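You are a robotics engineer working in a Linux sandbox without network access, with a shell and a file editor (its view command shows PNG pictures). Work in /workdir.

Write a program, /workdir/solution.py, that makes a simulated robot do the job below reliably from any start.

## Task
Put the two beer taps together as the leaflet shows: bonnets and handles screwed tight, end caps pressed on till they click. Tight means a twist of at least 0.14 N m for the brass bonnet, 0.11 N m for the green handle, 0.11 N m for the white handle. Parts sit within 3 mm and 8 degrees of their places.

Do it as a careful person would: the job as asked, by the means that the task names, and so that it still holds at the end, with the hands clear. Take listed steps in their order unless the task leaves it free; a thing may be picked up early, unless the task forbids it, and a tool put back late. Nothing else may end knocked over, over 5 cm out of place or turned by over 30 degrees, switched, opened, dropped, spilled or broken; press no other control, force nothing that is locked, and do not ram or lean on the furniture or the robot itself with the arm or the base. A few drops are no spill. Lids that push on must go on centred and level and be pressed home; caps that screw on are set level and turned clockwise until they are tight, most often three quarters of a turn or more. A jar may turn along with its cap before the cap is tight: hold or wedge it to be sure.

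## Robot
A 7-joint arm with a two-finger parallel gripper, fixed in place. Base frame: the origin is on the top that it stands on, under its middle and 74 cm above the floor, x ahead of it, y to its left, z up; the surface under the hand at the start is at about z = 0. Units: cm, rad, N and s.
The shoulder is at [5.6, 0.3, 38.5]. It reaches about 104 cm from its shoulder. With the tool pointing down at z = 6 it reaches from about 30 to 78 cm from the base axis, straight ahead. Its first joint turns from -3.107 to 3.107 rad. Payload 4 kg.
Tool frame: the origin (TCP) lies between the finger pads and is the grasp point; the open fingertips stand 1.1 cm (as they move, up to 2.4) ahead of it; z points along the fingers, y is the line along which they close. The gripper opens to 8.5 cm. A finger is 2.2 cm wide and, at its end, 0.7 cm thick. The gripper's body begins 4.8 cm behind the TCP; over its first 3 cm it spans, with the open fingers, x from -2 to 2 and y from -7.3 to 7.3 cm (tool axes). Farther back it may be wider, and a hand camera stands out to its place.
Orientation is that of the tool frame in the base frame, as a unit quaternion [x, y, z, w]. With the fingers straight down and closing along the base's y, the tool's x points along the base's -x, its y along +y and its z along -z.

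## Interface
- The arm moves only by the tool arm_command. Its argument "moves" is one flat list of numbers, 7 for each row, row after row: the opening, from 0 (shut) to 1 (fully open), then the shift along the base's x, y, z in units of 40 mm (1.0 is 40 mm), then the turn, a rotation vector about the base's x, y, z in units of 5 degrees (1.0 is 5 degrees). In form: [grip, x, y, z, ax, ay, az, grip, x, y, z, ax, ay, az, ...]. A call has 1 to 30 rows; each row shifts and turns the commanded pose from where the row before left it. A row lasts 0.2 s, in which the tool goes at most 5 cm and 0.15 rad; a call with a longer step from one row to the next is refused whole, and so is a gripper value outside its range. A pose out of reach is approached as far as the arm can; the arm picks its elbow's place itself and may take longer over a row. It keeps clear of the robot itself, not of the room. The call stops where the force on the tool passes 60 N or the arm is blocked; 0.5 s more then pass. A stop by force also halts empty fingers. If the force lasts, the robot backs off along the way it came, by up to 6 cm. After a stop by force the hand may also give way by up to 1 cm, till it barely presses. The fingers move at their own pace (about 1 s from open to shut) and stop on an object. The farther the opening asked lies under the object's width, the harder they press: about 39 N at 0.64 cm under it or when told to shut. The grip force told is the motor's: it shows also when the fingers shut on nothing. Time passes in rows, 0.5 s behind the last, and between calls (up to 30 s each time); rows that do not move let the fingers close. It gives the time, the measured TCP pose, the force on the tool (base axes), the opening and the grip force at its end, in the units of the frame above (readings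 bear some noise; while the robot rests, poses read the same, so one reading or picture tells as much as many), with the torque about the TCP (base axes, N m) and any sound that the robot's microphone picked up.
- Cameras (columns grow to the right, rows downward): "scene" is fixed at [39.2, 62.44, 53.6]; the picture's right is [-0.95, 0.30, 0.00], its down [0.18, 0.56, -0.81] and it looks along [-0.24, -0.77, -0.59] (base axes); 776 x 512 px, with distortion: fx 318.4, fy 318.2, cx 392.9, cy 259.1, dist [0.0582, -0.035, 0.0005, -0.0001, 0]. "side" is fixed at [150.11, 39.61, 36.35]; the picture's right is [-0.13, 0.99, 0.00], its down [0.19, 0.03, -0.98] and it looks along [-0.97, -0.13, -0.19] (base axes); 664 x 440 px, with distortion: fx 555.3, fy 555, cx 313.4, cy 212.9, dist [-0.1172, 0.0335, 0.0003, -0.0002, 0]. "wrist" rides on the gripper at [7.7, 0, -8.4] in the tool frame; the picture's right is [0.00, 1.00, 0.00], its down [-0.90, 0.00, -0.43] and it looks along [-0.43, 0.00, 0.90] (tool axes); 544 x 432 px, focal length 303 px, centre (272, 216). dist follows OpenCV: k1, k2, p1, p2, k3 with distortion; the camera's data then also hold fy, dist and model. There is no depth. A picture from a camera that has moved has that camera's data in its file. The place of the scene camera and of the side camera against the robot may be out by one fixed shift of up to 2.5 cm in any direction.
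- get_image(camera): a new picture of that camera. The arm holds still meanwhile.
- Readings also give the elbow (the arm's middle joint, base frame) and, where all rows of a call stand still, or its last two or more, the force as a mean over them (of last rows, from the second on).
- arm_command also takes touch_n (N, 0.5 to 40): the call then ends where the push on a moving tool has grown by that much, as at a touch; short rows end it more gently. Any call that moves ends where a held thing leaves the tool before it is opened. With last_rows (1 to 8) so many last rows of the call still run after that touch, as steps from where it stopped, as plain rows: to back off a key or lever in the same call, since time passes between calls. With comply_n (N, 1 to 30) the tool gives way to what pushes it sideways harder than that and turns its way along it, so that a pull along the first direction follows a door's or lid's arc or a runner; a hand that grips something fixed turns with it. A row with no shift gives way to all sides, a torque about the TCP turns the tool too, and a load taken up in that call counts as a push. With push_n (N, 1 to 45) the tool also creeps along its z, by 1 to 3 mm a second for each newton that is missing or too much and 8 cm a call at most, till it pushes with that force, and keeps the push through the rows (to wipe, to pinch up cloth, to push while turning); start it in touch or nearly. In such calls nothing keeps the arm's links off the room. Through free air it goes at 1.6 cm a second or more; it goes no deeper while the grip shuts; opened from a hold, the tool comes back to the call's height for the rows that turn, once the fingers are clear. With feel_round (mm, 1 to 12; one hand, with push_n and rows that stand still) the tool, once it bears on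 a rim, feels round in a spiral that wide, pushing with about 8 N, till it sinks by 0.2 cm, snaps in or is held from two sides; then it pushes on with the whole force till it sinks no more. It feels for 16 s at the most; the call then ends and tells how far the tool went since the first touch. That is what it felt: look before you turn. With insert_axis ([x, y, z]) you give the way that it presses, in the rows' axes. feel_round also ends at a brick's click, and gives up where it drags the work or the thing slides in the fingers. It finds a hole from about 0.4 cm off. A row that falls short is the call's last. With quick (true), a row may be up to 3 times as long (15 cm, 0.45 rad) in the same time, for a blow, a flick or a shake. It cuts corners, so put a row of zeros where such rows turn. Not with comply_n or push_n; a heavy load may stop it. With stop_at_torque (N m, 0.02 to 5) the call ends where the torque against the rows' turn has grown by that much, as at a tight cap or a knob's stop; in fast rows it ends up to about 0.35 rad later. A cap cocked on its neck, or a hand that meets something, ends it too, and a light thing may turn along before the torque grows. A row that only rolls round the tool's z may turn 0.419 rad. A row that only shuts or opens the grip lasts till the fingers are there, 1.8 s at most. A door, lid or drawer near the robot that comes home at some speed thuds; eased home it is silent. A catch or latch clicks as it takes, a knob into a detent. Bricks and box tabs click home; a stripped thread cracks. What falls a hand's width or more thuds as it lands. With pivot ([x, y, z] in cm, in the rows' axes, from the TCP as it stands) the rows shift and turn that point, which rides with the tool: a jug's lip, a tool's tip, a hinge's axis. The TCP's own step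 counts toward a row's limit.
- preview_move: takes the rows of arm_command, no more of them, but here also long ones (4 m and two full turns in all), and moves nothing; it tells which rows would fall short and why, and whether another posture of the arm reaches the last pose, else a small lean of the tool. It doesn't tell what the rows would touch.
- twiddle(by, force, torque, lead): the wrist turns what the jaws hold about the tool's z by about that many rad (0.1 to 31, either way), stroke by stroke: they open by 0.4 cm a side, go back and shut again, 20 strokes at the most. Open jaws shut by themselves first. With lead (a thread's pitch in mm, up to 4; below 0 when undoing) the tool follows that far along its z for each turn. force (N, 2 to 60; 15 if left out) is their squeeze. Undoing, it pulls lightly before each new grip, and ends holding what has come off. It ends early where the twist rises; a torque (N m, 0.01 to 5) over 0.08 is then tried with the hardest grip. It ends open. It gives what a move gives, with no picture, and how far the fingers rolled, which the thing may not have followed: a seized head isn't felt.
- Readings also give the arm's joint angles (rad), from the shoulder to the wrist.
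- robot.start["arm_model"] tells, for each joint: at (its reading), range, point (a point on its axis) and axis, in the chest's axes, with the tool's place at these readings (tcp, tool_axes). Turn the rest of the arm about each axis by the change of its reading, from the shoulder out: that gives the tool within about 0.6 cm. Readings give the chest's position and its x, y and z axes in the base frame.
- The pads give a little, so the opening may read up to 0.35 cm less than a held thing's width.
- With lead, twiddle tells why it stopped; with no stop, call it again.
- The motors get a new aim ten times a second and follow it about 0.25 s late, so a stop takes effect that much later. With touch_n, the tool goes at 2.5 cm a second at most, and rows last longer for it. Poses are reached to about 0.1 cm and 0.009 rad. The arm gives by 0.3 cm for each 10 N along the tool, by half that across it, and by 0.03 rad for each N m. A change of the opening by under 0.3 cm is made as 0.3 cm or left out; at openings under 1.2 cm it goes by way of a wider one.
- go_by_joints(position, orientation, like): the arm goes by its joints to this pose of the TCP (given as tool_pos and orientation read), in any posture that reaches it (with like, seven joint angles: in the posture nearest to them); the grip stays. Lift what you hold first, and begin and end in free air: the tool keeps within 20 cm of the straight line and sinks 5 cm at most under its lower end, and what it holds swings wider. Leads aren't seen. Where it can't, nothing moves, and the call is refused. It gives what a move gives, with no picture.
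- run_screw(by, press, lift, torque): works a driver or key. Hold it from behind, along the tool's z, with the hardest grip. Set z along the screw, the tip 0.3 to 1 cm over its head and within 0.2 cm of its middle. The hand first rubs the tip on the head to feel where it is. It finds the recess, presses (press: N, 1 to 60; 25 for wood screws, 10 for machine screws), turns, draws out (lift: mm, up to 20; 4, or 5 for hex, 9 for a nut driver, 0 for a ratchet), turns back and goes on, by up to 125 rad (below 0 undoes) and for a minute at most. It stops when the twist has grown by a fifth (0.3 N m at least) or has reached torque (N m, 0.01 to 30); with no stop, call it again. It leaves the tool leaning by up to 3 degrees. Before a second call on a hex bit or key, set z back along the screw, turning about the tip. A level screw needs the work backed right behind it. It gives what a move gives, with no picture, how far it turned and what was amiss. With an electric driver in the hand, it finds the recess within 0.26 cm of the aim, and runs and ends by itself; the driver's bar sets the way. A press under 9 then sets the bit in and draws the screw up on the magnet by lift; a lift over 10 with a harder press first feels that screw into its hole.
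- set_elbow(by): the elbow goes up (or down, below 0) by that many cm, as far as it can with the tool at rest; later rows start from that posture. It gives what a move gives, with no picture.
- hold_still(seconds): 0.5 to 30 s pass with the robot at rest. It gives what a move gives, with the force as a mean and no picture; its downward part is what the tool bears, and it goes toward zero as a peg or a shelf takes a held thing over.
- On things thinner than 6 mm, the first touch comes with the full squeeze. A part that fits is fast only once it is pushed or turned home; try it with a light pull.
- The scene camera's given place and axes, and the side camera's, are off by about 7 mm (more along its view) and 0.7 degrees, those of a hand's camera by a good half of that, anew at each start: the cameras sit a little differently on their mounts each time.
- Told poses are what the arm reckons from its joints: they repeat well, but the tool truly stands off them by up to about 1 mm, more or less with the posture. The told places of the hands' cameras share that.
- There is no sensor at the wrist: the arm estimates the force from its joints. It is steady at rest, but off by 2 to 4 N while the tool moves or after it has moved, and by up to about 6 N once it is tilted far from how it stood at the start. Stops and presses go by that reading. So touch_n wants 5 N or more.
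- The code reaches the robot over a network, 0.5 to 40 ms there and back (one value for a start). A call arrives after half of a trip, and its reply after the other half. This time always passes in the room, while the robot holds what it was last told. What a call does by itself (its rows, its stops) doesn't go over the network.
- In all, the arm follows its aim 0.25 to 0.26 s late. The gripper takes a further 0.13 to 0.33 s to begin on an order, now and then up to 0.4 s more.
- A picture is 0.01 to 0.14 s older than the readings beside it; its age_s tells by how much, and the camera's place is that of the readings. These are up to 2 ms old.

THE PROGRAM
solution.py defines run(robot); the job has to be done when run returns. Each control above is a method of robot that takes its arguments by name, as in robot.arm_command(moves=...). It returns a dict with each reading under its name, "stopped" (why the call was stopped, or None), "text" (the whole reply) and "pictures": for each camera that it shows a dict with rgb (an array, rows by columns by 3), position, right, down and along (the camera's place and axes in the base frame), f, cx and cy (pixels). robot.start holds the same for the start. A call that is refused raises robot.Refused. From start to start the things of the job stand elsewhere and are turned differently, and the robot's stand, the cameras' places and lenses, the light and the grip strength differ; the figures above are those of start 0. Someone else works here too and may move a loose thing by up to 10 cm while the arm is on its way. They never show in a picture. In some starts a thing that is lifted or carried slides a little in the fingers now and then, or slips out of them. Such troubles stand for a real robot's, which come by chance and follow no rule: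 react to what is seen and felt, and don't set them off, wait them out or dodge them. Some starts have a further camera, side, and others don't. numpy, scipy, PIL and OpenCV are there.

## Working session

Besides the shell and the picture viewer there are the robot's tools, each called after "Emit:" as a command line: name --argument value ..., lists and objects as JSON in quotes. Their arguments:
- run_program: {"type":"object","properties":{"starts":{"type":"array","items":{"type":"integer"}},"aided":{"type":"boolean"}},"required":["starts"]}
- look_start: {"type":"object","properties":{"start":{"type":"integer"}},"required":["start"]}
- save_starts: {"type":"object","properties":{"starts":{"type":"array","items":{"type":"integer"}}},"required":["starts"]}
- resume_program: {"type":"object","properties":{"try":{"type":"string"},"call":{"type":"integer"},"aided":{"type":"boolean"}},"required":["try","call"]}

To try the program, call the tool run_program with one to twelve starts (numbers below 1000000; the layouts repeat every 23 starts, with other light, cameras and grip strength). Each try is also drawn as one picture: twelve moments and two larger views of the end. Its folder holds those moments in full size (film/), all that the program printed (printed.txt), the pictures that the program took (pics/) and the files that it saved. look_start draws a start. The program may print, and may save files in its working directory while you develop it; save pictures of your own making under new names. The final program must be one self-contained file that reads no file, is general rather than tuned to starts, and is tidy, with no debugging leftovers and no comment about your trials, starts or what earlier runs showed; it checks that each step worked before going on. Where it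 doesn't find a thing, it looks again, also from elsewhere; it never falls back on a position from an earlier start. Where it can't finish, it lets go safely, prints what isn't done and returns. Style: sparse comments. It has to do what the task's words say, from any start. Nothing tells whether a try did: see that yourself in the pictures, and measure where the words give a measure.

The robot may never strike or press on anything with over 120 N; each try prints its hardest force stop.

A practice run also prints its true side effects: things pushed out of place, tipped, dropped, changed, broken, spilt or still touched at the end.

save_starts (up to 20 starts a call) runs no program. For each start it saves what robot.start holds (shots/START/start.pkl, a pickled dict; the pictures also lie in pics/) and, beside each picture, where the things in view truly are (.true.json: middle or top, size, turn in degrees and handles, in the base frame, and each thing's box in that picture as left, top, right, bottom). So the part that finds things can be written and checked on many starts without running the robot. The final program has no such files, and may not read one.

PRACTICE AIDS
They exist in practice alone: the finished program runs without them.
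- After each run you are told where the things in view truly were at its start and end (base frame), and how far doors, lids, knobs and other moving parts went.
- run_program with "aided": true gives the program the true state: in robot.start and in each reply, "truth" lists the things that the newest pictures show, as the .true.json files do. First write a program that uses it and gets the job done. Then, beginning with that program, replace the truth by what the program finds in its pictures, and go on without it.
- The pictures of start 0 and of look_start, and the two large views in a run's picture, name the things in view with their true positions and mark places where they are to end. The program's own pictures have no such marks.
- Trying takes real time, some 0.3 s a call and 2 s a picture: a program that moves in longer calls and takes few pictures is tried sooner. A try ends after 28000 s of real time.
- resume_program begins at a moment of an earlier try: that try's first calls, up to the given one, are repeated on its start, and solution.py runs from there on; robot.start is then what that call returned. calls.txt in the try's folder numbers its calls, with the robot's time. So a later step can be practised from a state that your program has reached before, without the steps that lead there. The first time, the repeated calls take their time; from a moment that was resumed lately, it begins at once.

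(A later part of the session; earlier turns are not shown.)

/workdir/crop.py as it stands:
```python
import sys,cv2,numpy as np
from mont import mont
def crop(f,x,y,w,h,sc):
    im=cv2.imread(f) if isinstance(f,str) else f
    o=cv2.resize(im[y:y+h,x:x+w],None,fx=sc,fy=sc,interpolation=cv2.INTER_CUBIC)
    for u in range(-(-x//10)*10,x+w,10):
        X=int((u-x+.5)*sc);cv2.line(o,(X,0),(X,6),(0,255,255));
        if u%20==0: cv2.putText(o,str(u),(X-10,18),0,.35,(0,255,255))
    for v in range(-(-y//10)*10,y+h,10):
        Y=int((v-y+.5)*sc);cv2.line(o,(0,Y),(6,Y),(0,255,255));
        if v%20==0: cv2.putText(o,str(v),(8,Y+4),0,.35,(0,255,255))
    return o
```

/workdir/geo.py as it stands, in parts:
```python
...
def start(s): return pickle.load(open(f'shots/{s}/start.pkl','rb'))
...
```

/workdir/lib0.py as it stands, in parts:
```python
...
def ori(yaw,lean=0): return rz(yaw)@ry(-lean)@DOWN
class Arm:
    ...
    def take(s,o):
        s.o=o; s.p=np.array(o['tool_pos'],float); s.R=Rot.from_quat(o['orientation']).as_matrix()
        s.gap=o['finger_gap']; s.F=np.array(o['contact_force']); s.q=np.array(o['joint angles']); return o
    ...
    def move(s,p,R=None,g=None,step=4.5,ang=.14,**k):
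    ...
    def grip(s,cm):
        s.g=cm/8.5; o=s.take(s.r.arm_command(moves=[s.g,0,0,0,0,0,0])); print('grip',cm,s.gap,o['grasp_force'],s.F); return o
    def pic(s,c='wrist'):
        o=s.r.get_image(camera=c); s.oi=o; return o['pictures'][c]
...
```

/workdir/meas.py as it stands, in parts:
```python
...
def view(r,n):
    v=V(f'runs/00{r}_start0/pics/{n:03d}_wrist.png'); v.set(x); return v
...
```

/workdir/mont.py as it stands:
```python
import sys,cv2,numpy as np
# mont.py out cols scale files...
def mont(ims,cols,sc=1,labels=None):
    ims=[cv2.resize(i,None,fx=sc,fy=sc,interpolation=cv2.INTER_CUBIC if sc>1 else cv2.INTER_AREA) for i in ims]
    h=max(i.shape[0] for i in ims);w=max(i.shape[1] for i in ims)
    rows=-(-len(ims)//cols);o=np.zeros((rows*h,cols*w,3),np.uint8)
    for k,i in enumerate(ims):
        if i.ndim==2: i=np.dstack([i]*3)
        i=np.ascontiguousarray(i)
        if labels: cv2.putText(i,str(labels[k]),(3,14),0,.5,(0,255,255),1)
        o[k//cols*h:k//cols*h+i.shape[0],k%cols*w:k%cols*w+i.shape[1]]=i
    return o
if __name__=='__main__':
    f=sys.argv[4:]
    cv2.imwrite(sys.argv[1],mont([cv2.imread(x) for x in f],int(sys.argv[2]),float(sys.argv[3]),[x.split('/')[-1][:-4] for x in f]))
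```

View /workdir/v/a.png

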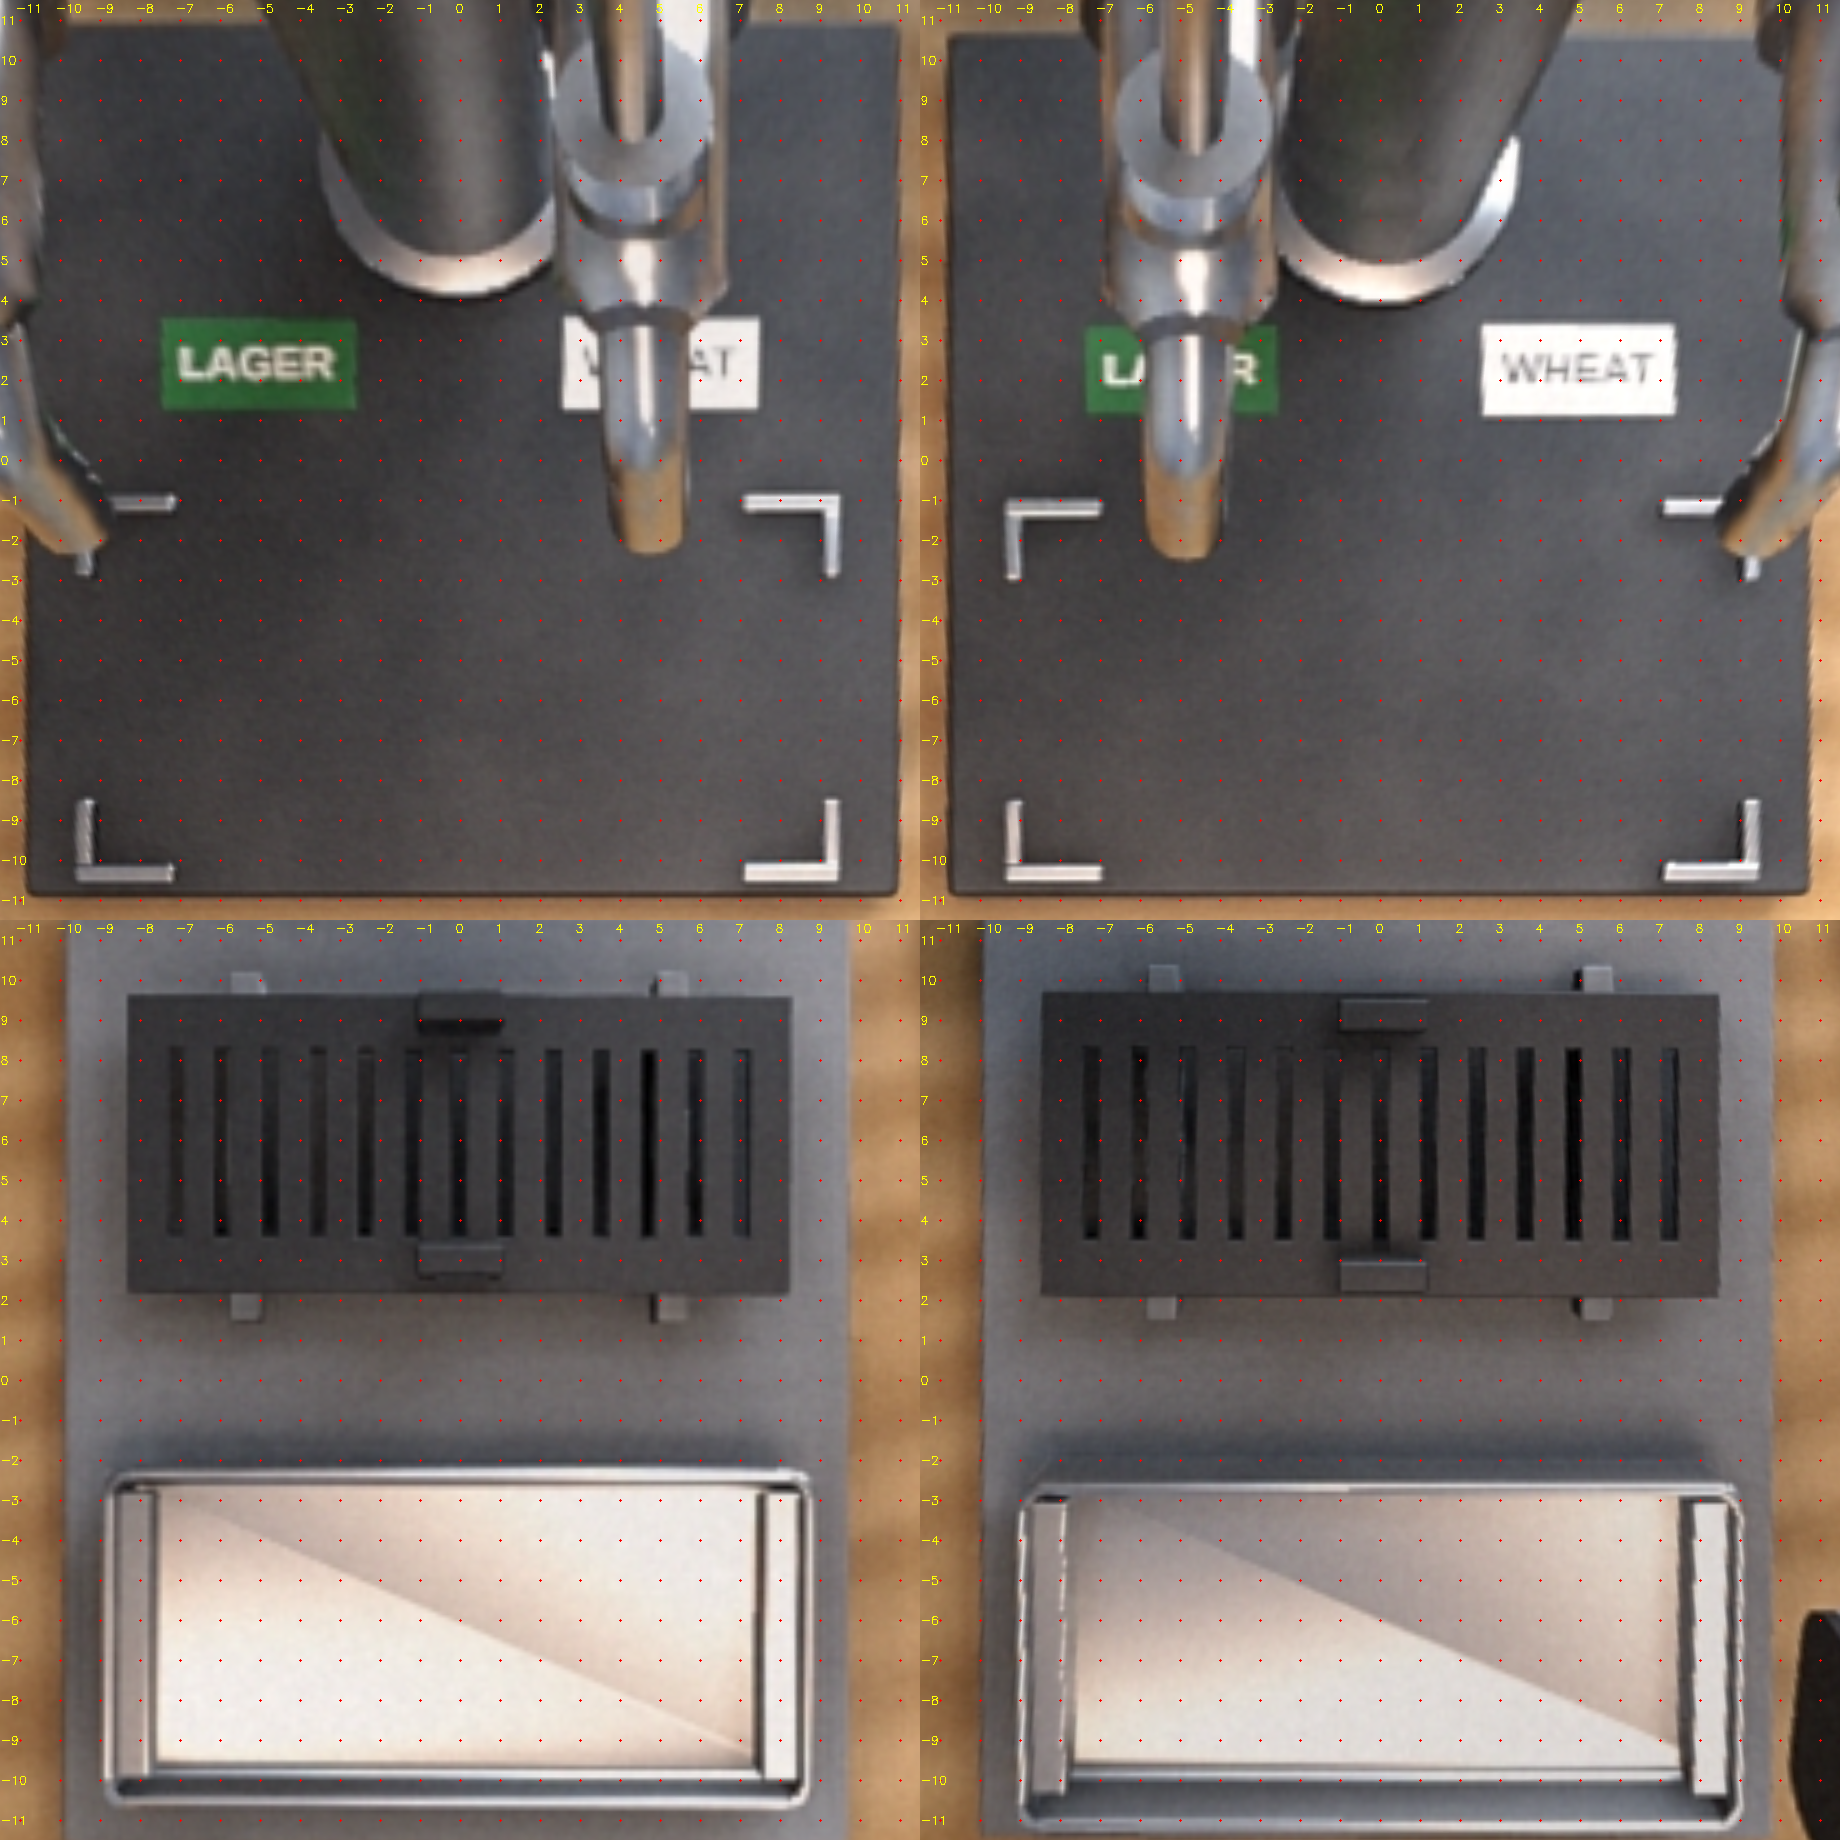

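```bash
cd /workdir; cat > m.py <<'E'
def run(robot):
    np.set_printoptions(precision=3)
    a=Arm(robot)
    p=np.array([46.,9,30]); R=ori(100); p0=a.p.copy()
    a.move(p,R)
    acc=p.copy()
    def step(d,n=1,still=0,**k):
        nonlocal acc
        d=np.array(d,float); acc=acc+d
        o=a.take(robot.arm_command(moves=[1,*map(float,d/4/n),0,0,0]*n+[1,0,0,0,0,0,0]*still,**k))
        print(d,n,still,'meas-acc',a.p-acc,'rot',np.degrees(Rot.from_matrix(a.R@R.T).as_rotvec()),'F',a.F,o['moment'],o['clock'])
    step([0,0,0]);step([0,0,0],1,4)
    for i in range(5): step([.02,0,0])
    for i in range(4): step([0,-.05,0])
    step([0,0,-2]);step([0,0,0],1,4);step([0,0,2]);step([0,0,-2],4);step([0,0,2],4,3);step([0,0,-2],10,3);step([0,0,2],10)
    step([3,0,0]);step([-3,0,0]);step([0,3,0]);step([0,-3,0]);
    step([0,0,-2],4,touch_n=6);step([0,0,-1],4,touch_n=6);step([0,0,-1],4,touch_n=6);step([0,0,4],4)
    print(robot.hold_still(seconds=1)['text'])
    print(robot.preview_move(moves=[1,8,5,-7,0,0,-14])['text'])
    for g in (6,3.2,1.8,1.0,0): a.grip(g); a.pic()
    print(a.o['text'])
E
cat lib0.py m.py > solution.py
```

```text
(no output)
```

Emit:
run_program --starts '[0]'

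```text
start 0: the program ran to its end; ended at 39 s after 39 calls; force stops 0; side effects: none; picture: runs/006_start0/film.png
truly, at the start (base frame, cm): tap tower middle [49.4, 12.8, 11.2], turned 42.0 degrees; drip pan middle [35.0, -12.7, 2.1], turned 30.0 degrees; drip grid middle [28.7, -1.9, 3.1], turned 30.0 degrees; rubber seal middle [67.5, 18.1, 1.4], turned 45.0 degrees; friction ring middle [74.6, 25.1, 1.4], turned 45.0 degrees; steel collar middle [63.6, 21.9, 1.7], turned 45.0 degrees; rubber seal middle [71.1, 21.6, 1.4], turned 45.0 degrees; friction ring middle [78.1, 28.7, 1.4], turned 45.0 degrees; steel collar middle [67.2, 25.5, 1.7], turned 45.0 degrees; brass bonnet middle [60.8, 28.3, 2.4], turned 45.0 degrees; green handle middle [62.9, 40.3, 5.1], turned 45.0 degrees; orange end cap middle [70.7, 29.0, 1.9], turned 45.0 degrees; brass bonnet middle [67.9, 35.4, 2.4], turned 45.0 degrees; white handle middle [55.8, 33.3, 5.1], turned 45.0 degrees; blue end cap middle [74.2, 32.6, 1.9], turned 45.0 degrees; drip tray board middle [31.7, -7.1, 1.1], turned 30.0 degrees
truly, at the end (base frame, cm): tap tower middle [49.4, 12.8, 11.2], turned 42.0 degrees; drip pan middle [35.0, -12.7, 2.1], turned 30.0 degrees; drip grid middle [28.7, -1.9, 3.1], turned 30.0 degrees; rubber seal middle [67.5, 18.1, 1.4], turned 45.0 degrees; friction ring middle [74.6, 25.1, 1.4], turned 45.0 degrees; steel collar middle [63.6, 21.9, 1.7], turned 45.0 degrees; rubber seal middle [71.1, 21.6, 1.4], turned 45.0 degrees; friction ring middle [78.1, 28.7, 1.4], turned 45.0 degrees; steel collar middle [67.2, 25.5, 1.7], turned 45.0 degrees; brass bonnet middle [60.8, 28.3, 2.4], turned 45.0 degrees; green handle middle [62.9, 40.3, 5.1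], turned 45.0 degrees; orange end cap middle [70.7, 29.0, 1.9], turned 45.0 degrees; brass bonnet middle [67.9, 35.4, 2.4], turned 45.0 degrees; white handle middle [55.8, 33.3, 5.1], turned 45.0 degrees; blue end cap middle [74.2, 32.6, 1.9], turned 45.0 degrees; drip tray board middle [31.7, -7.1, 1.1], turned 30.0 degrees
.074  0.139] F [ 0.2 -1.1 -2. ] [0.32, 0.03, -0.22] 17.9
[ 0.  0. -2.] 10 3 meas-acc [0.02 0.03 0.01] rot [ 0.088 -0.074  0.139] F [-1.8 -1.   3.4] [0.23, -0.4, -0.02] 21.0
[0. 0. 2.] 10 0 meas-acc [ 0.05  0.   -0.01] rot [ 0.088 -0.074  0.139] F [-0.8 -0.6 -1.8] [0.09, -0.15, -0.22] 23.5
[3. 0. 0.] 1 0 meas-acc [ 0.08 -0.01 -0.03] rot [-0.014  0.161  0.139] F [ 0.   0.4 -0.6] [-0.12, -0.16, 0.01] 24.2
[-3.  0.  0.] 1 0 meas-acc [ 0.01 -0.01 -0.02] rot [ 0.176 -0.147  0.139] F [ 0.7  0.6 -0.5] [0.18, -0.1, -0.04] 24.9
[0. 3. 0.] 1 0 meas-acc [ 0.03 -0.04  0.  ] rot [-0.161 -0.014  0.139] F [ 0.9 -0.9 -0.6] [0.09, -0.14, 0.01] 25.6
[ 0. -3.  0.] 1 0 meas-acc [0.05 0.02 0.01] rot [ 0.249 -0.06   0.139] F [-0.1  1.2 -0.7] [0.06, -0.14, 0.0] 26.3
[ 0.  0. -2.] 4 0 meas-acc [-0.   -0.05  0.01] rot [0.161 0.014 0.139] F [1.  0.9 1.5] [-0.15, 0.14, 0.03] 27.6
[ 0.  0. -1.] 4 0 meas-acc [ 0.01 -0.05 -0.06] rot [0.    0.    0.139] F [-0.4 -0.3  0.8] [-0.12, -0.08, -0.04] 29.0
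[ 0.  0. -1.] 4 0 meas-acc [ 0.09 -0.01  0.03] rot [0.074 0.088 0.139] F [-0.4  0.3  2.2] [0.13, -0.04, 0.08] 30.3
[0. 0. 4.] 4 0 meas-acc [ 0.05 -0.04  0.01] rot [ 0.014 -0.161  0.139] F [-1.7 -0.3 -1.9] [0.09, -0.37, -0.13] 31.6
clock: 33.1
tool_pos: [46.13, 8.74, 29.96]
orientation: [0.767, -0.642, -0.001, 0.0]
contact_force: [-1.6, -0.4, -1.8]
mean force: [-1.66, -0.37, -1.77]
moment: [0.1, -0.36, -0.13]
finger_gap: 8.52
grasp_force: 0.1
joint angles: [-2.22, -0.593, -1.974, 1.765, -0.59, 1.187, -0.976]
elbow: [19.41, 19.99, 73.0]
chest position: [-0.0, -0.02, 38.47]
chest axes: [[1.0, 0.0, 0.0], [0.0, 1.0, 0.0], [0.0, 0.0, 1.0]]
would fall short: row 1 (row 1: joint 4 at its end (1 is at the shoulder); short by 4.9 cm and 0.122 rad; no clear posture reaches the last pose from here; it does with the tool turned by [0.262, -0.454, 0.0] rad about the base axes)
grip 6 6.03 0.0 [-1.7 -0.4 -1.8]
grip 3.2 3.24 0.0 [-1.6 -0.4 -1.7]
grip 1.8 1.83 0.0 [-1.6 -0.5 -1.7]
grip 1.0 1.05 0.1 [-1.7 -0.4 -1.7]
grip 0 0.0 28.7 [-1.6 -0.4 -1.7]
clock: 39.1
tool_pos: [46.13, 8.74, 29.96]
orientation: [0.767, -0.642, -0.001, 0.0]
contact_force: [-1.6, -0.4, -1.7]
mean force: [-1.64, -0.45, -1.71]
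moment: [0.11, -0.36, -0.13]
finger_gap: 0.0
grasp_force: 28.7
joint angles: [-2.22, -0.593, -1.974, 1.765, -0.59, 1.187, -0.976]
elbow: [19.41, 19.99, 73.0]
joints allow a turn about the tool's z of: [2.618, -4.538]
chest position: [-0.0, -0.02, 38.47]
chest axes: [[1.0, 0.0, 0.0], [0.0, 1.0, 0.0], [0.0, 0.0, 1.0]]
```

```bash
cd /workdir; head -32 $(ls -d runs/* | tail -1)/printed.txt
```

```text
move [46.  9. 30.] err [ 0.04 -0.01 -0.07] 0.30 F [-0.7 -1.3  0.5] gap 8.52 q [-2.208 -0.599 -1.963  1.765 -0.595  1.192 -0.972] 
[0. 0. 0.] 1 0 meas-acc [ 0.03 -0.01 -0.04] rot [ 0.088 -0.074  0.139] F [-0.8 -1.3  0.5] [0.13, -0.16, 0.02] 3.9
[0. 0. 0.] 1 4 meas-acc [ 0.03 -0.02 -0.04] rot [ 0.088 -0.074  0.139] F [-0.8 -1.2  0.5] [0.11, -0.18, 0.03] 5.4
[0.02 0.   0.  ] 1 0 meas-acc [ 0.01 -0.02 -0.04] rot [ 0.088 -0.074  0.139] F [-0.9 -1.1  0.5] [0.1, -0.18, 0.02] 6.1
[0.02 0.   0.  ] 1 0 meas-acc [-0.01 -0.01 -0.04] rot [ 0.088 -0.074  0.139] F [-0.8 -1.2  0.4] [0.11, -0.18, 0.03] 6.8
[0.02 0.   0.  ] 1 0 meas-acc [ 0.07 -0.06 -0.03] rot [ 0.088 -0.074  0.139] F [-1.1 -0.9  0.6] [0.04, -0.31, -0.05] 7.5
[0.02 0.   0.  ] 1 0 meas-acc [ 0.05 -0.06 -0.04] rot [0.    0.    0.139] F [-1.1 -0.9  0.5] [0.04, -0.31, -0.05] 8.2
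[0.02 0.   0.  ] 1 0 meas-acc [ 0.03 -0.06 -0.03] rot [ 0.088 -0.074  0.139] F [-1.1 -1.   0.6] [0.04, -0.31, -0.04] 8.9
[ 0.   -0.05  0.  ] 1 0 meas-acc [ 0.03 -0.01 -0.03] rot [ 0.088 -0.074  0.139] F [-1.3 -0.9  0.5] [0.02, -0.33, -0.05] 9.6
[ 0.   -0.05  0.  ] 1 0 meas-acc [ 0.03  0.04 -0.03] rot [ 0.088 -0.074  0.139] F [-1.3 -0.9  0.6] [0.03, -0.34, -0.05] 10.3
[ 0.   -0.05  0.  ] 1 0 meas-acc [-0.    0.   -0.04] rot [ 0.088 -0.074  0.139] F [-0.8 -0.6  0.7] [0.09, -0.3, -0.13] 11.0
[ 0.   -0.05  0.  ] 1 0 meas-acc [ 0.09  0.04 -0.01] rot [ 0.088 -0.074  0.139] F [-0.8 -0.6  0.7] [0.02, -0.24, -0.17] 11.8
[ 0.  0. -2.] 1 0 meas-acc [ 0.03 -0.03 -0.07] rot [ 0.088 -0.074  0.139] F [-0.7 -1.1  1.5] [0.26, -0.28, 0.27] 12.4
[0. 0. 0.] 1 4 meas-acc [ 0.05 -0.03 -0.03] rot [0.    0.    0.139] F [-0.9 -1.6  1.6] [0.31, -0.32, 0.27] 14.0
[0. 0. 2.] 1 0 meas-acc [ 0.04 -0.05  0.01] rot [ 0.088 -0.074  0.139] F [ 0.9  1.  -1.9] [-0.02, 0.02, -0.29] 14.7
[ 0.  0. -2.] 4 0 meas-acc [ 0.07 -0.03 -0.02] rot [ 0.088 -0.074  0.139] F [-0.5  0.7  1.8] [-0.01, -0.23, 0.1] 16.0
[0. 0. 2.] 4 3 meas-acc [ 0.05  0.02 -0.06] rot [ 0.088 -0.074  0.139] F [ 0.2 -1.1 -2. ] [0.32, 0.03, -0.22] 17.9
[ 0.  0. -2.] 10 3 meas-acc [0.02 0.03 0.01] rot [ 0.088 -0.074  0.139] F [-1.8 -1.   3.4] [0.23, -0.4, -0.02] 21.0
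[0. 0. 2.] 10 0 meas-acc [ 0.05  0.   -0.01] rot [ 0.088 -0.074  0.139] F [-0.8 -0.6 -1.8] [0.09, -0.15, -0.22] 23.5
[3. 0. 0.] 1 0 meas-acc [ 0.08 -0.01 -0.03] rot [-0.014  0.161  0.139] F [ 0.   0.4 -0.6] [-0.12, -0.16, 0.01] 24.2
[-3.  0.  0.] 1 0 meas-acc [ 0.01 -0.01 -0.02] rot [ 0.176 -0.147  0.139] F [ 0.7  0.6 -0.5] [0.18, -0.1, -0.04] 24.9
[0. 3. 0.] 1 0 meas-acc [ 0.03 -0.04  0.  ] rot [-0.161 -0.014  0.139] F [ 0.9 -0.9 -0.6] [0.09, -0.14, 0.01] 25.6
[ 0. -3.  0.] 1 0 meas-acc [0.05 0.02 0.01] rot [ 0.249 -0.06   0.139] F [-0.1  1.2 -0.7] [0.06, -0.14, 0.0] 26.3
[ 0.  0. -2.] 4 0 meas-acc [-0.   -0.05  0.01] rot [0.161 0.014 0.139] F [1.  0.9 1.5] [-0.15, 0.14, 0.03] 27.6
[ 0.  0. -1.] 4 0 meas-acc [ 0.01 -0.05 -0.06] rot [0.    0.    0.139] F [-0.4 -0.3  0.8] [-0.12, -0.08, -0.04] 29.0
[ 0.  0. -1.] 4 0 meas-acc [ 0.09 -0.01  0.03] rot [0.074 0.088 0.139] F [-0.4  0.3  2.2] [0.13, -0.04, 0.08] 30.3
[0. 0. 4.] 4 0 meas-acc [ 0.05 -0.04  0.01] rot [ 0.014 -0.161  0.139] F [-1.7 -0.3 -1.9] [0.09, -0.37, -0.13] 31.6
clock: 33.1
tool_pos: [46.13, 8.74, 29.96]
orientation: [0.767, -0.642, -0.001, 0.0]
contact_force: [-1.6, -0.4, -1.8]
mean force: [-1.66, -0.37, -1.77]
```

```bash
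cd /workdir; python3 -c "
from geo import start
for s in range(23):
    o=start(s); print(s,o['joint angles'],o['elbow'])
from meas import *
v=view(4,38);w=view(4,43);u=view(4,47);k=view(5,53)
" ; python3 -c "
from crop import *
cv2.imwrite('v/a.png',mont([crop('shots/3/pics/000_scene.png',0,100,400,400,2),crop('shots/7/pics/000_scene.png',250,150,400,362,2),crop('shots/3/pics/000_side.png',130,0,400,300,2),crop('shots/9/pics/000_side.png',0,50,400,300,2)],2))"
```

```text
0 [-2.269, -0.686, -1.386, 1.719, -0.672, 1.573, -2.208] [22.59, 21.51, 70.72]
1 [1.049, 0.298, -0.091, 1.477, 0.028, 1.368, 2.0] [12.59, 10.39, 78.7]
2 [0.979, 0.339, -0.087, 1.623, 0.031, 1.183, 2.068] [14.2, 11.21, 78.19]
3 [0.445, 0.449, 0.948, 1.517, -0.368, 1.367, -2.609] [23.21, 7.3, 76.2]
4 [0.541, 0.618, -0.169, 1.328, 0.105, 1.203, 2.423] [27.1, 12.1, 72.79]
5 [1.045, 0.328, -0.073, 1.6, 0.026, 1.211, 2.016] [13.31, 11.5, 78.29]
6 [-0.077, 0.489, 0.632, 1.372, -0.288, 1.372, -2.433] [26.0, -2.2, 75.41]
7 [0.965, 0.379, 0.157, 1.367, -0.059, 1.401, 2.334] [15.31, 12.61, 77.51]
8 [0.593, 0.501, -0.162, 1.365, 0.08, 1.281, 2.384] [23.0, 10.81, 75.4]
9 [0.45, 0.536, 0.874, 1.422, -0.412, 1.372, -2.705] [26.11, 8.8, 74.39]
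10 [1.169, 0.321, -0.08, 1.553, 0.026, 1.267, 1.888] [11.71, 12.01, 78.41]
11 [0.749, 0.276, -0.065, 1.574, 0.019, 1.292, 2.325] [14.72, 7.39, 79.01]
12 [-0.183, 0.468, -0.871, 1.456, 0.36, 1.384, 2.442] [24.09, -4.1, 76.21]
13 [0.246, 0.618, 0.857, 1.452, -0.473, 1.286, -2.489] [30.2, 5.31, 72.51]
14 [0.782, 0.379, -0.089, 1.618, 0.037, 1.145, 2.262] [17.4, 10.59, 77.59]
15 [0.873, 0.501, -0.108, 1.478, 0.056, 1.166, 2.152] [19.42, 15.1, 75.41]
16 [-0.07, 0.496, 0.606, 1.41, -0.283, 1.323, -2.45] [26.2, -2.11, 75.29]
17 [0.686, 0.375, -0.072, 1.36, 0.026, 1.407, 2.384] [18.2, 9.42, 77.61]
18 [0.284, 0.288, -0.424, 1.873, 0.138, 1.009, 2.375] [17.41, 2.7, 78.89]
19 [1.108, 0.353, -0.11, 1.609, 0.04, 1.182, 1.915] [12.91, 12.7, 78.0]
20 [-0.614, 0.522, -1.319, 1.541, 0.504, 1.471, 2.417] [22.1, -12.61, 75.31]
21 [1.126, 0.223, -0.051, 1.614, 0.014, 1.302, 1.969] [10.5, 8.21, 79.5]
22 [1.115, 0.314, -0.061, 1.522, 0.017, 1.306, 1.958] [12.2, 11.4, 78.51]
```

View /workdir/v/a.png

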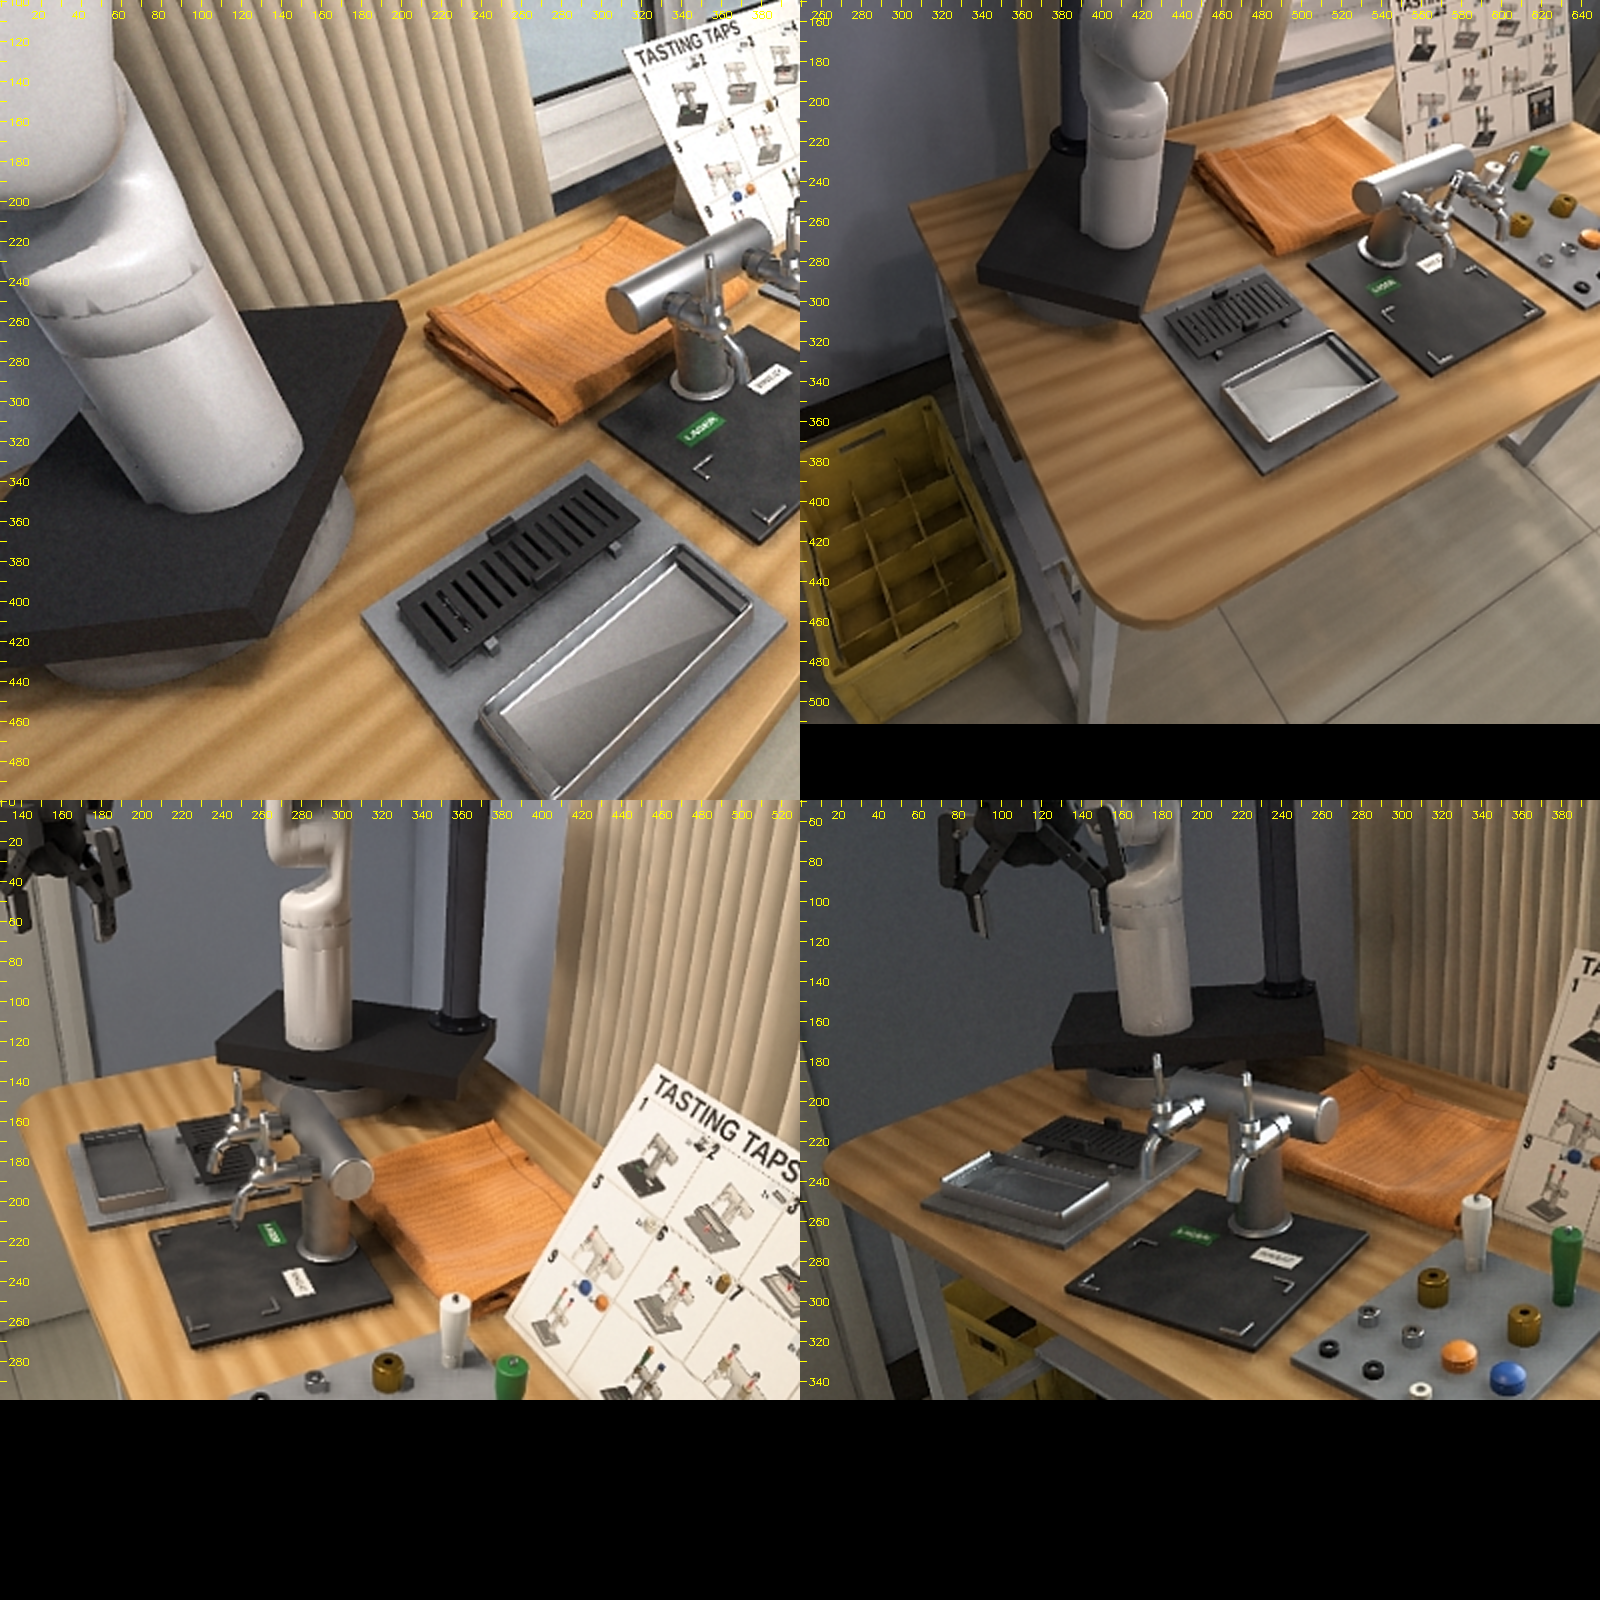

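```bash
cd /workdir; cat > lib1.py <<'E'
import numpy as np, cv2, time, pickle
from scipy.spatial.transform import Rotation as Rot
np.set_printoptions(precision=2,suppress=True,linewidth=200)
DOWN=np.array([[-1.,0,0],[0,1,0],[0,0,-1]])
def rz(a): return Rot.from_euler('z',a,degrees=True).as_matrix()
def ry(a): return Rot.from_euler('y',a,degrees=True).as_matrix()
def ori(yaw,lean=0): return rz(yaw)@ry(-lean)@DOWN
def tip(g): return 2.4-5.715+np.sqrt(32.66-(g/2-.6)**2)
def azim(p): return np.degrees(np.arctan2(p[1],p[0]-6))
UP=np.array([0,0,1.])
class Arm:
    def __init__(s,robot):
        s.r=robot; s.take(robot.start); s.g=min(1,s.gap/8.5); s.sync()
        if s.o['grasp_force']>5: s.g=max(0,(s.gap-.7)/8.5)
    def sync(s):
        s.cp=s.p.copy(); s.cR=s.R.copy()
    def angles(s):
        y=s.cR[:,1]; yaw=np.degrees(np.arctan2(-y[0],y[1]))
        near=np.degrees(s.q[6])+180+azim(s.cp)
        yaw+=360*round((near-yaw)/360)
        z=rz(-yaw)@s.cR[:,2]
        return yaw,np.degrees(np.arctan2(z[0],-z[2]))
    def take(s,o):
        s.o=o; s.p=np.array(o['tool_pos'],float); s.R=Rot.from_quat(o['orientation']).as_matrix()
        s.gap=o['finger_gap']; s.F=np.array(o['contact_force']); s.q=np.array(o['joint angles']); return o
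    def show(s,tag):
        o=s.o; known=('clock','tool_pos','orientation','contact_force','mean force','moment','finger_gap','grasp_force','joint','elbow','chest')
        extra=[l for l in o['text'].split('\n') if not l.startswith(known)]
        print(f"{o['clock']:.0f} {tag} p",s.p,'e',s.p-s.cp,'%.1f'%np.degrees(Rot.from_matrix(s.cR@s.R.T).magnitude()),'F',s.F,'gap',s.gap,o['grasp_force'],'q7 %.1f el %.0f'%(s.q[6],o['elbow'][2]),*extra)
    def path(s,pts,step=4.,ang=7.,**k):
        rows=[]; p,R=s.cp,s.cR; yl=np.array(s.angles())
        for q,yaw,lean in pts:
            q=np.array(q,float); t=np.array([yl[0] if yaw is None else yaw,yl[1] if lean is None else lean])
            n=max(1,int(np.ceil(max(np.linalg.norm(q-p)/step,np.linalg.norm(t-yl)/ang))))
            p0=p
            for i in range(1,n+1):
                pi=p0+(q-p0)*i/n; Ri=ori(*(yl+(t-yl)*i/n))
                rows.append(([s.g,*((pi-p)/4),*(Rot.from_matrix(Ri@R.T).as_rotvec(degrees=True)/5)],pi,Ri)); p,R=pi,Ri
            yl=t
        for i in range(0,len(rows),30):
            part=rows[i:i+30]
            o=s.take(s.r.arm_command(moves=[float(x) for r in part for x in r[0]],**k)); s.cp,s.cR=part[-1][1:]
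            if o['stopped']: break
        s.show('move')
        if o['stopped'] or np.linalg.norm(s.p-s.cp)>.25: s.sync()
        return o
    def move(s,p,yaw=None,lean=None,**k): return s.path([(p,yaw,lean)],**k)
    def still(s,n,**k):
        o=s.take(s.r.arm_command(moves=[s.g,0,0,0,0,0,0]*n,**k)); s.show('still')
        if k: s.sync()
        return o
    def grip(s,cm):
        s.g=cm/8.5; o=s.take(s.r.arm_command(moves=[s.g,0,0,0,0,0,0])); s.show('grip'); return o
    def twiddle(s,**k):
        o=s.take(s.r.twiddle(**k)); s.show('twiddle'); s.sync(); s.g=s.gap/8.5; return o
    def pic(s,c='wrist'):
        o=s.r.get_image(camera=c); s.oi=o; return o['pictures'][c]
def frame(x,y,yaw):
    f=lambda *L: np.array([x,y,0])+rz(yaw)@np.array(L,float); f.yaw=yaw; return f
T=frame(49.34,12.73,42.25);B=frame(65.68,30.42,45.02);D=frame(31.77,-7.04,30.49)
def tcp(tipat,yaw,lean,g): return np.array(tipat)-ori(yaw,lean)[:,2]*tip(g)
E
cat > m.py <<'E'
def run(robot):
    a=Arm(robot)
    a.take(robot.set_elbow(by=10)); a.show('elbow')
    a.g=2/8.5
    y=D.yaw+180
    w=D(-.05,-10.62,1.9)
    a.path([([*w[:2],30],y,0),(tcp(w+3*UP,y,0,1),y,0)]); a.pic()
    a.move(tcp(w,y,0,1),step=.5,touch_n=8); a.pic()
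    a.grip(0); a.pic()
    a.move(a.cp+5*UP,step=1); a.pic(); a.still(3)
    y=T.yaw+180
    w=T(0,-5.75-4.12,2.1)
    a.path([(tcp(T(0,-16,6.5),y,0,1),y,0),(tcp(w+2*UP,y,0,1),y,0)],step=2.5); a.pic(); a.pic('side')
    a.move(tcp(w-.3*UP,y,0,1),step=.3,touch_n=6); a.pic()
    a.grip(1.6); a.move(a.cp+4*UP); a.pic()
    a.move(T(0,-16,12))
    a.g=3.6/8.5
    y=D.yaw+90; L=15
    w=D(0,2.62,3.2)
    a.path([(tcp(w+8*UP,y,L,2.2),y,L),(tcp(w+2.5*UP,y,L,2.2),y,L)]); a.pic()
    a.move(tcp(w,y,L,2.2),step=.5,touch_n=8); a.pic()
    a.grip(1.4); a.pic()
    a.move(a.cp+5*UP,step=1); a.pic(); a.still(3)
    y=T.yaw+90
    w=T(0,-5.75-3.3,3.9)
    a.path([(tcp(T(0,-16,8),y,L,2.2),y,L),(tcp(w+1.5*UP,y,L,2.2),y,L)],step=2.5); a.pic(); a.pic('side')
    a.move(tcp(w-.6*UP,y,L,2.2),step=.3,touch_n=6); a.pic()
    a.grip(3.6); a.move(a.cp+3*UP); a.pic()
    a.move(T(0,-18,14)); a.pic()
E
cat lib1.py m.py > solution.py; cat > last.sh <<'E'
ls -d /workdir/runs/* | tail -${1:-1}
E
```

```text
(no output)
```

Emit:
run_program --starts '[0]'

```text
start 0: the program ran to its end; ended at 47 s after 39 calls; force stops 0; side effects: none; picture: runs/007_start0/film.png
truly, at the start (base frame, cm): tap tower middle [49.4, 12.8, 11.2], turned 42.0 degrees; drip pan middle [35.0, -12.7, 2.1], turned 30.0 degrees; drip grid middle [28.7, -1.9, 3.1], turned 30.0 degrees; rubber seal middle [67.5, 18.1, 1.4], turned 45.0 degrees; friction ring middle [74.6, 25.1, 1.4], turned 45.0 degrees; steel collar middle [63.6, 21.9, 1.7], turned 45.0 degrees; rubber seal middle [71.1, 21.6, 1.4], turned 45.0 degrees; friction ring middle [78.1, 28.7, 1.4], turned 45.0 degrees; steel collar middle [67.2, 25.5, 1.7], turned 45.0 degrees; brass bonnet middle [60.8, 28.3, 2.4], turned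 45.0 degrees; green handle middle [62.9, 40.3, 5.1], turned 45.0 degrees; orange end cap middle [70.7, 29.0, 1.9], turned 45.0 degrees; brass bonnet middle [67.9, 35.4, 2.4], turned 45.0 degrees; white handle middle [55.8, 33.3, 5.1], turned 45.0 degrees; blue end cap middle [74.2, 32.6, 1.9], turned 45.0 degrees; drip tray board middle [31.7, -7.1, 1.1], turned 30.0 degrees
truly, at the end (base frame, cm): tap tower middle [49.4, 12.8, 11.2], turned 42.0 degrees; drip pan middle [53.3, 8.4, 2.3], turned 42.0 degrees; drip grid middle [53.4, 8.4, 3.8], turned 42.0 degrees; rubber seal middle [67.5, 18.1, 1.4], turned 45.0 degrees; friction ring middle [74.6, 25.1, 1.4], turned 45.0 degrees; steel collar middle [63.6, 21.9, 1.7], turned 45.0 degrees; rubber seal middle [71.1, 21.6, 1.4], turned 45.0 degrees; friction ring middle [78.1, 28.7, 1.4], turned 45.0 degrees; steel collar middle [67.2, 25.5, 1.7], turned 45.0 degrees; brass bonnet middle [60.8, 28.3, 2.4], turned 45.0 degrees; green handle middle [62.9, 40.3, 5.1], turned 45.0 degrees; orange end cap middle [70.7, 29.0, 1.9], turned 45.0 degrees; brass bonnet middle [67.9, 35.4, 2.4], turned 45.0 degrees; white handle middle [55.8, 33.3, 5.1], turned 45.0 degrees; blue end cap middle [74.2, 32.6, 1.9], turned 45.0 degrees; drip tray board middle [31.7, -7.1, 1.1], turned 30.0 degrees
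2 elbow p [41.73 -3.5  39.32] e [-0.02 -0.03 -0.02] 0.0 F [-0.2 -0.2  0.6] gap 8.52 0.0 q7 -2.7 el 79
11 move p [ 37.07 -16.27   7.38] e [-0.05 -0.05  0.08] 0.2 F [-0.1 -1.   1. ] gap 2.04 0.0 q7 2.3 el 62
13 move p [ 37.11 -16.22   4.4 ] e [-0.01 -0.    0.1 ] 0.2 F [-1.2 -1.   1.2] gap 2.04 0.1 q7 2.4 el 58
14 grip p [ 37.1  -16.21   4.39] e [-0.02  0.01  0.09] 0.1 F [-1.5 -1.1  1.2] gap 0.27 34.1 q7 2.4 el 58
16 move p [ 37.03 -16.18   9.4 ] e [-0.09  0.04  0.1 ] 0.3 F [-0.2  0.5 -3.5] gap 0.27 34.3 q7 2.3 el 61
17 still p [ 37.05 -16.21   9.32] e [-0.07  0.01  0.02] 0.3 F [ 0.3  0.1 -2.9] gap 0.27 34.9 q7 2.3 el 61
21 move p [56.03  5.47  6.59] e [0.05 0.05 0.09] 0.2 F [-0.3 -0.4 -1. ] gap 0.27 34.8 q7 1.5 el 54
24 move p [56.03  5.4   4.61] e [ 0.05 -0.02  0.41] 0.1 F [-1.1 -0.2 -1.9] gap 0.27 34.7 q7 1.5 el 53 stopped in row 8: the force on the tool changed by as much as was asked; the commanded pose now lies on the row's line, as far along as the tool got
26 grip p [55.99  5.53  4.51] e [-0.04  0.13 -0.1 ] 0.1 F [ 0.  -0.9 -0.2] gap 1.59 0.0 q7 1.5 el 53
27 move p [56.07  5.47  8.52] e [ 0.04  0.07 -0.09] 0.0 F [-0.3  1.5 -0.5] gap 1.59 0.1 q7 1.5 el 55
28 move p [60.11  0.94 11.94] e [ 0.01  0.05 -0.06] 0.0 F [-1.3 -0.6 -0.8] gap 1.59 0.0 q7 1.5 el 56
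32 move p [30.68 -5.18  7.85] e [-0.07  0.13 -0.15] 0.4 F [-1.6  0.5  0.2] gap 3.6 0.0 q7 0.7 el 53
33 move p [30.63 -5.13  5.36] e [-0.12  0.18 -0.14] 0.3 F [0.8 0.9 2.8] gap 3.6 0.0 q7 0.8 el 51
35 grip p [30.71 -5.16  5.37] e [ 0.08 -0.03  0.01] 0.0 F [0.6 0.9 1.7] gap 2.19 38.1 q7 0.8 el 51
37 move p [30.65 -5.16 10.45] e [ 0.02 -0.03  0.09] 0.2 F [-0.4  0.3 -2.1] gap 2.19 37.9 q7 0.7 el 56
38 still p [30.63 -5.16 10.4 ] e [ 0.   -0.03  0.04] 0.2 F [-0.5  0.2 -2. ] gap 2.19 38.3 q7 0.7 el 55
42 move p [55.9   5.56  7.87] e [ 0.06 -0.02  0.17] 0.7 F [ 0.  -1.8  0.5] gap 2.19 38.1 q7 -0.0 el 49
44 move p [55.93  5.53  6.09] e [ 0.09 -0.05  0.49] 0.3 F [1.1 0.5 2.5] gap 2.19 37.4 q7 -0.0 el 48 stopped in row 8: the force on the tool changed by as much as was asked; the commanded pose now lies on the row's line, as far along as the tool got
45 grip p [55.93  5.53  6.08] e [ 0.    0.   -0.01] 0.1 F [1.3 0.4 1.7] gap 3.6 0.0 q7 -0.0 el 48
46 move p [55.88  5.57  9.06] e [-0.05  0.04 -0.03] 0.1 F [ 0.4 -0.7 -2.3] gap 3.6 0.0 q7 -0.0 el 50
47 move p [61.45 -0.62 14.04] e [ 0.01 -0.03  0.04] 0.1 F [-1.9  0.4 -1.3] gap 3.6 0.1 q7 -0.1 el 51
```

```bash
cd /workdir; d=$(sh last.sh); head -12 $d/printed.txt; python3 mont.py v/a.png 4 .85 $(ls $d/pics/*.png | grep -v /000_)
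```

```text
2 elbow p [41.73 -3.5  39.32] e [-0.02 -0.03 -0.02] 0.0 F [-0.2 -0.2  0.6] gap 8.52 0.0 q7 -2.7 el 79
11 move p [ 37.07 -16.27   7.38] e [-0.05 -0.05  0.08] 0.2 F [-0.1 -1.   1. ] gap 2.04 0.0 q7 2.3 el 62
13 move p [ 37.11 -16.22   4.4 ] e [-0.01 -0.    0.1 ] 0.2 F [-1.2 -1.   1.2] gap 2.04 0.1 q7 2.4 el 58
14 grip p [ 37.1  -16.21   4.39] e [-0.02  0.01  0.09] 0.1 F [-1.5 -1.1  1.2] gap 0.27 34.1 q7 2.4 el 58
16 move p [ 37.03 -16.18   9.4 ] e [-0.09  0.04  0.1 ] 0.3 F [-0.2  0.5 -3.5] gap 0.27 34.3 q7 2.3 el 61
17 still p [ 37.05 -16.21   9.32] e [-0.07  0.01  0.02] 0.3 F [ 0.3  0.1 -2.9] gap 0.27 34.9 q7 2.3 el 61
21 move p [56.03  5.47  6.59] e [0.05 0.05 0.09] 0.2 F [-0.3 -0.4 -1. ] gap 0.27 34.8 q7 1.5 el 54
24 move p [56.03  5.4   4.61] e [ 0.05 -0.02  0.41] 0.1 F [-1.1 -0.2 -1.9] gap 0.27 34.7 q7 1.5 el 53 stopped in row 8: the force on the tool changed by as much as was asked; the commanded pose now lies on the row's line, as far along as the tool got
26 grip p [55.99  5.53  4.51] e [-0.04  0.13 -0.1 ] 0.1 F [ 0.  -0.9 -0.2] gap 1.59 0.0 q7 1.5 el 53
27 move p [56.07  5.47  8.52] e [ 0.04  0.07 -0.09] 0.0 F [-0.3  1.5 -0.5] gap 1.59 0.1 q7 1.5 el 55
28 move p [60.11  0.94 11.94] e [ 0.01  0.05 -0.06] 0.0 F [-1.3 -0.6 -0.8] gap 1.59 0.0 q7 1.5 el 56
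32 move p [30.68 -5.18  7.85] e [-0.07  0.13 -0.15] 0.4 F [-1.6  0.5  0.2] gap 3.6 0.0 q7 0.7 el 53
```

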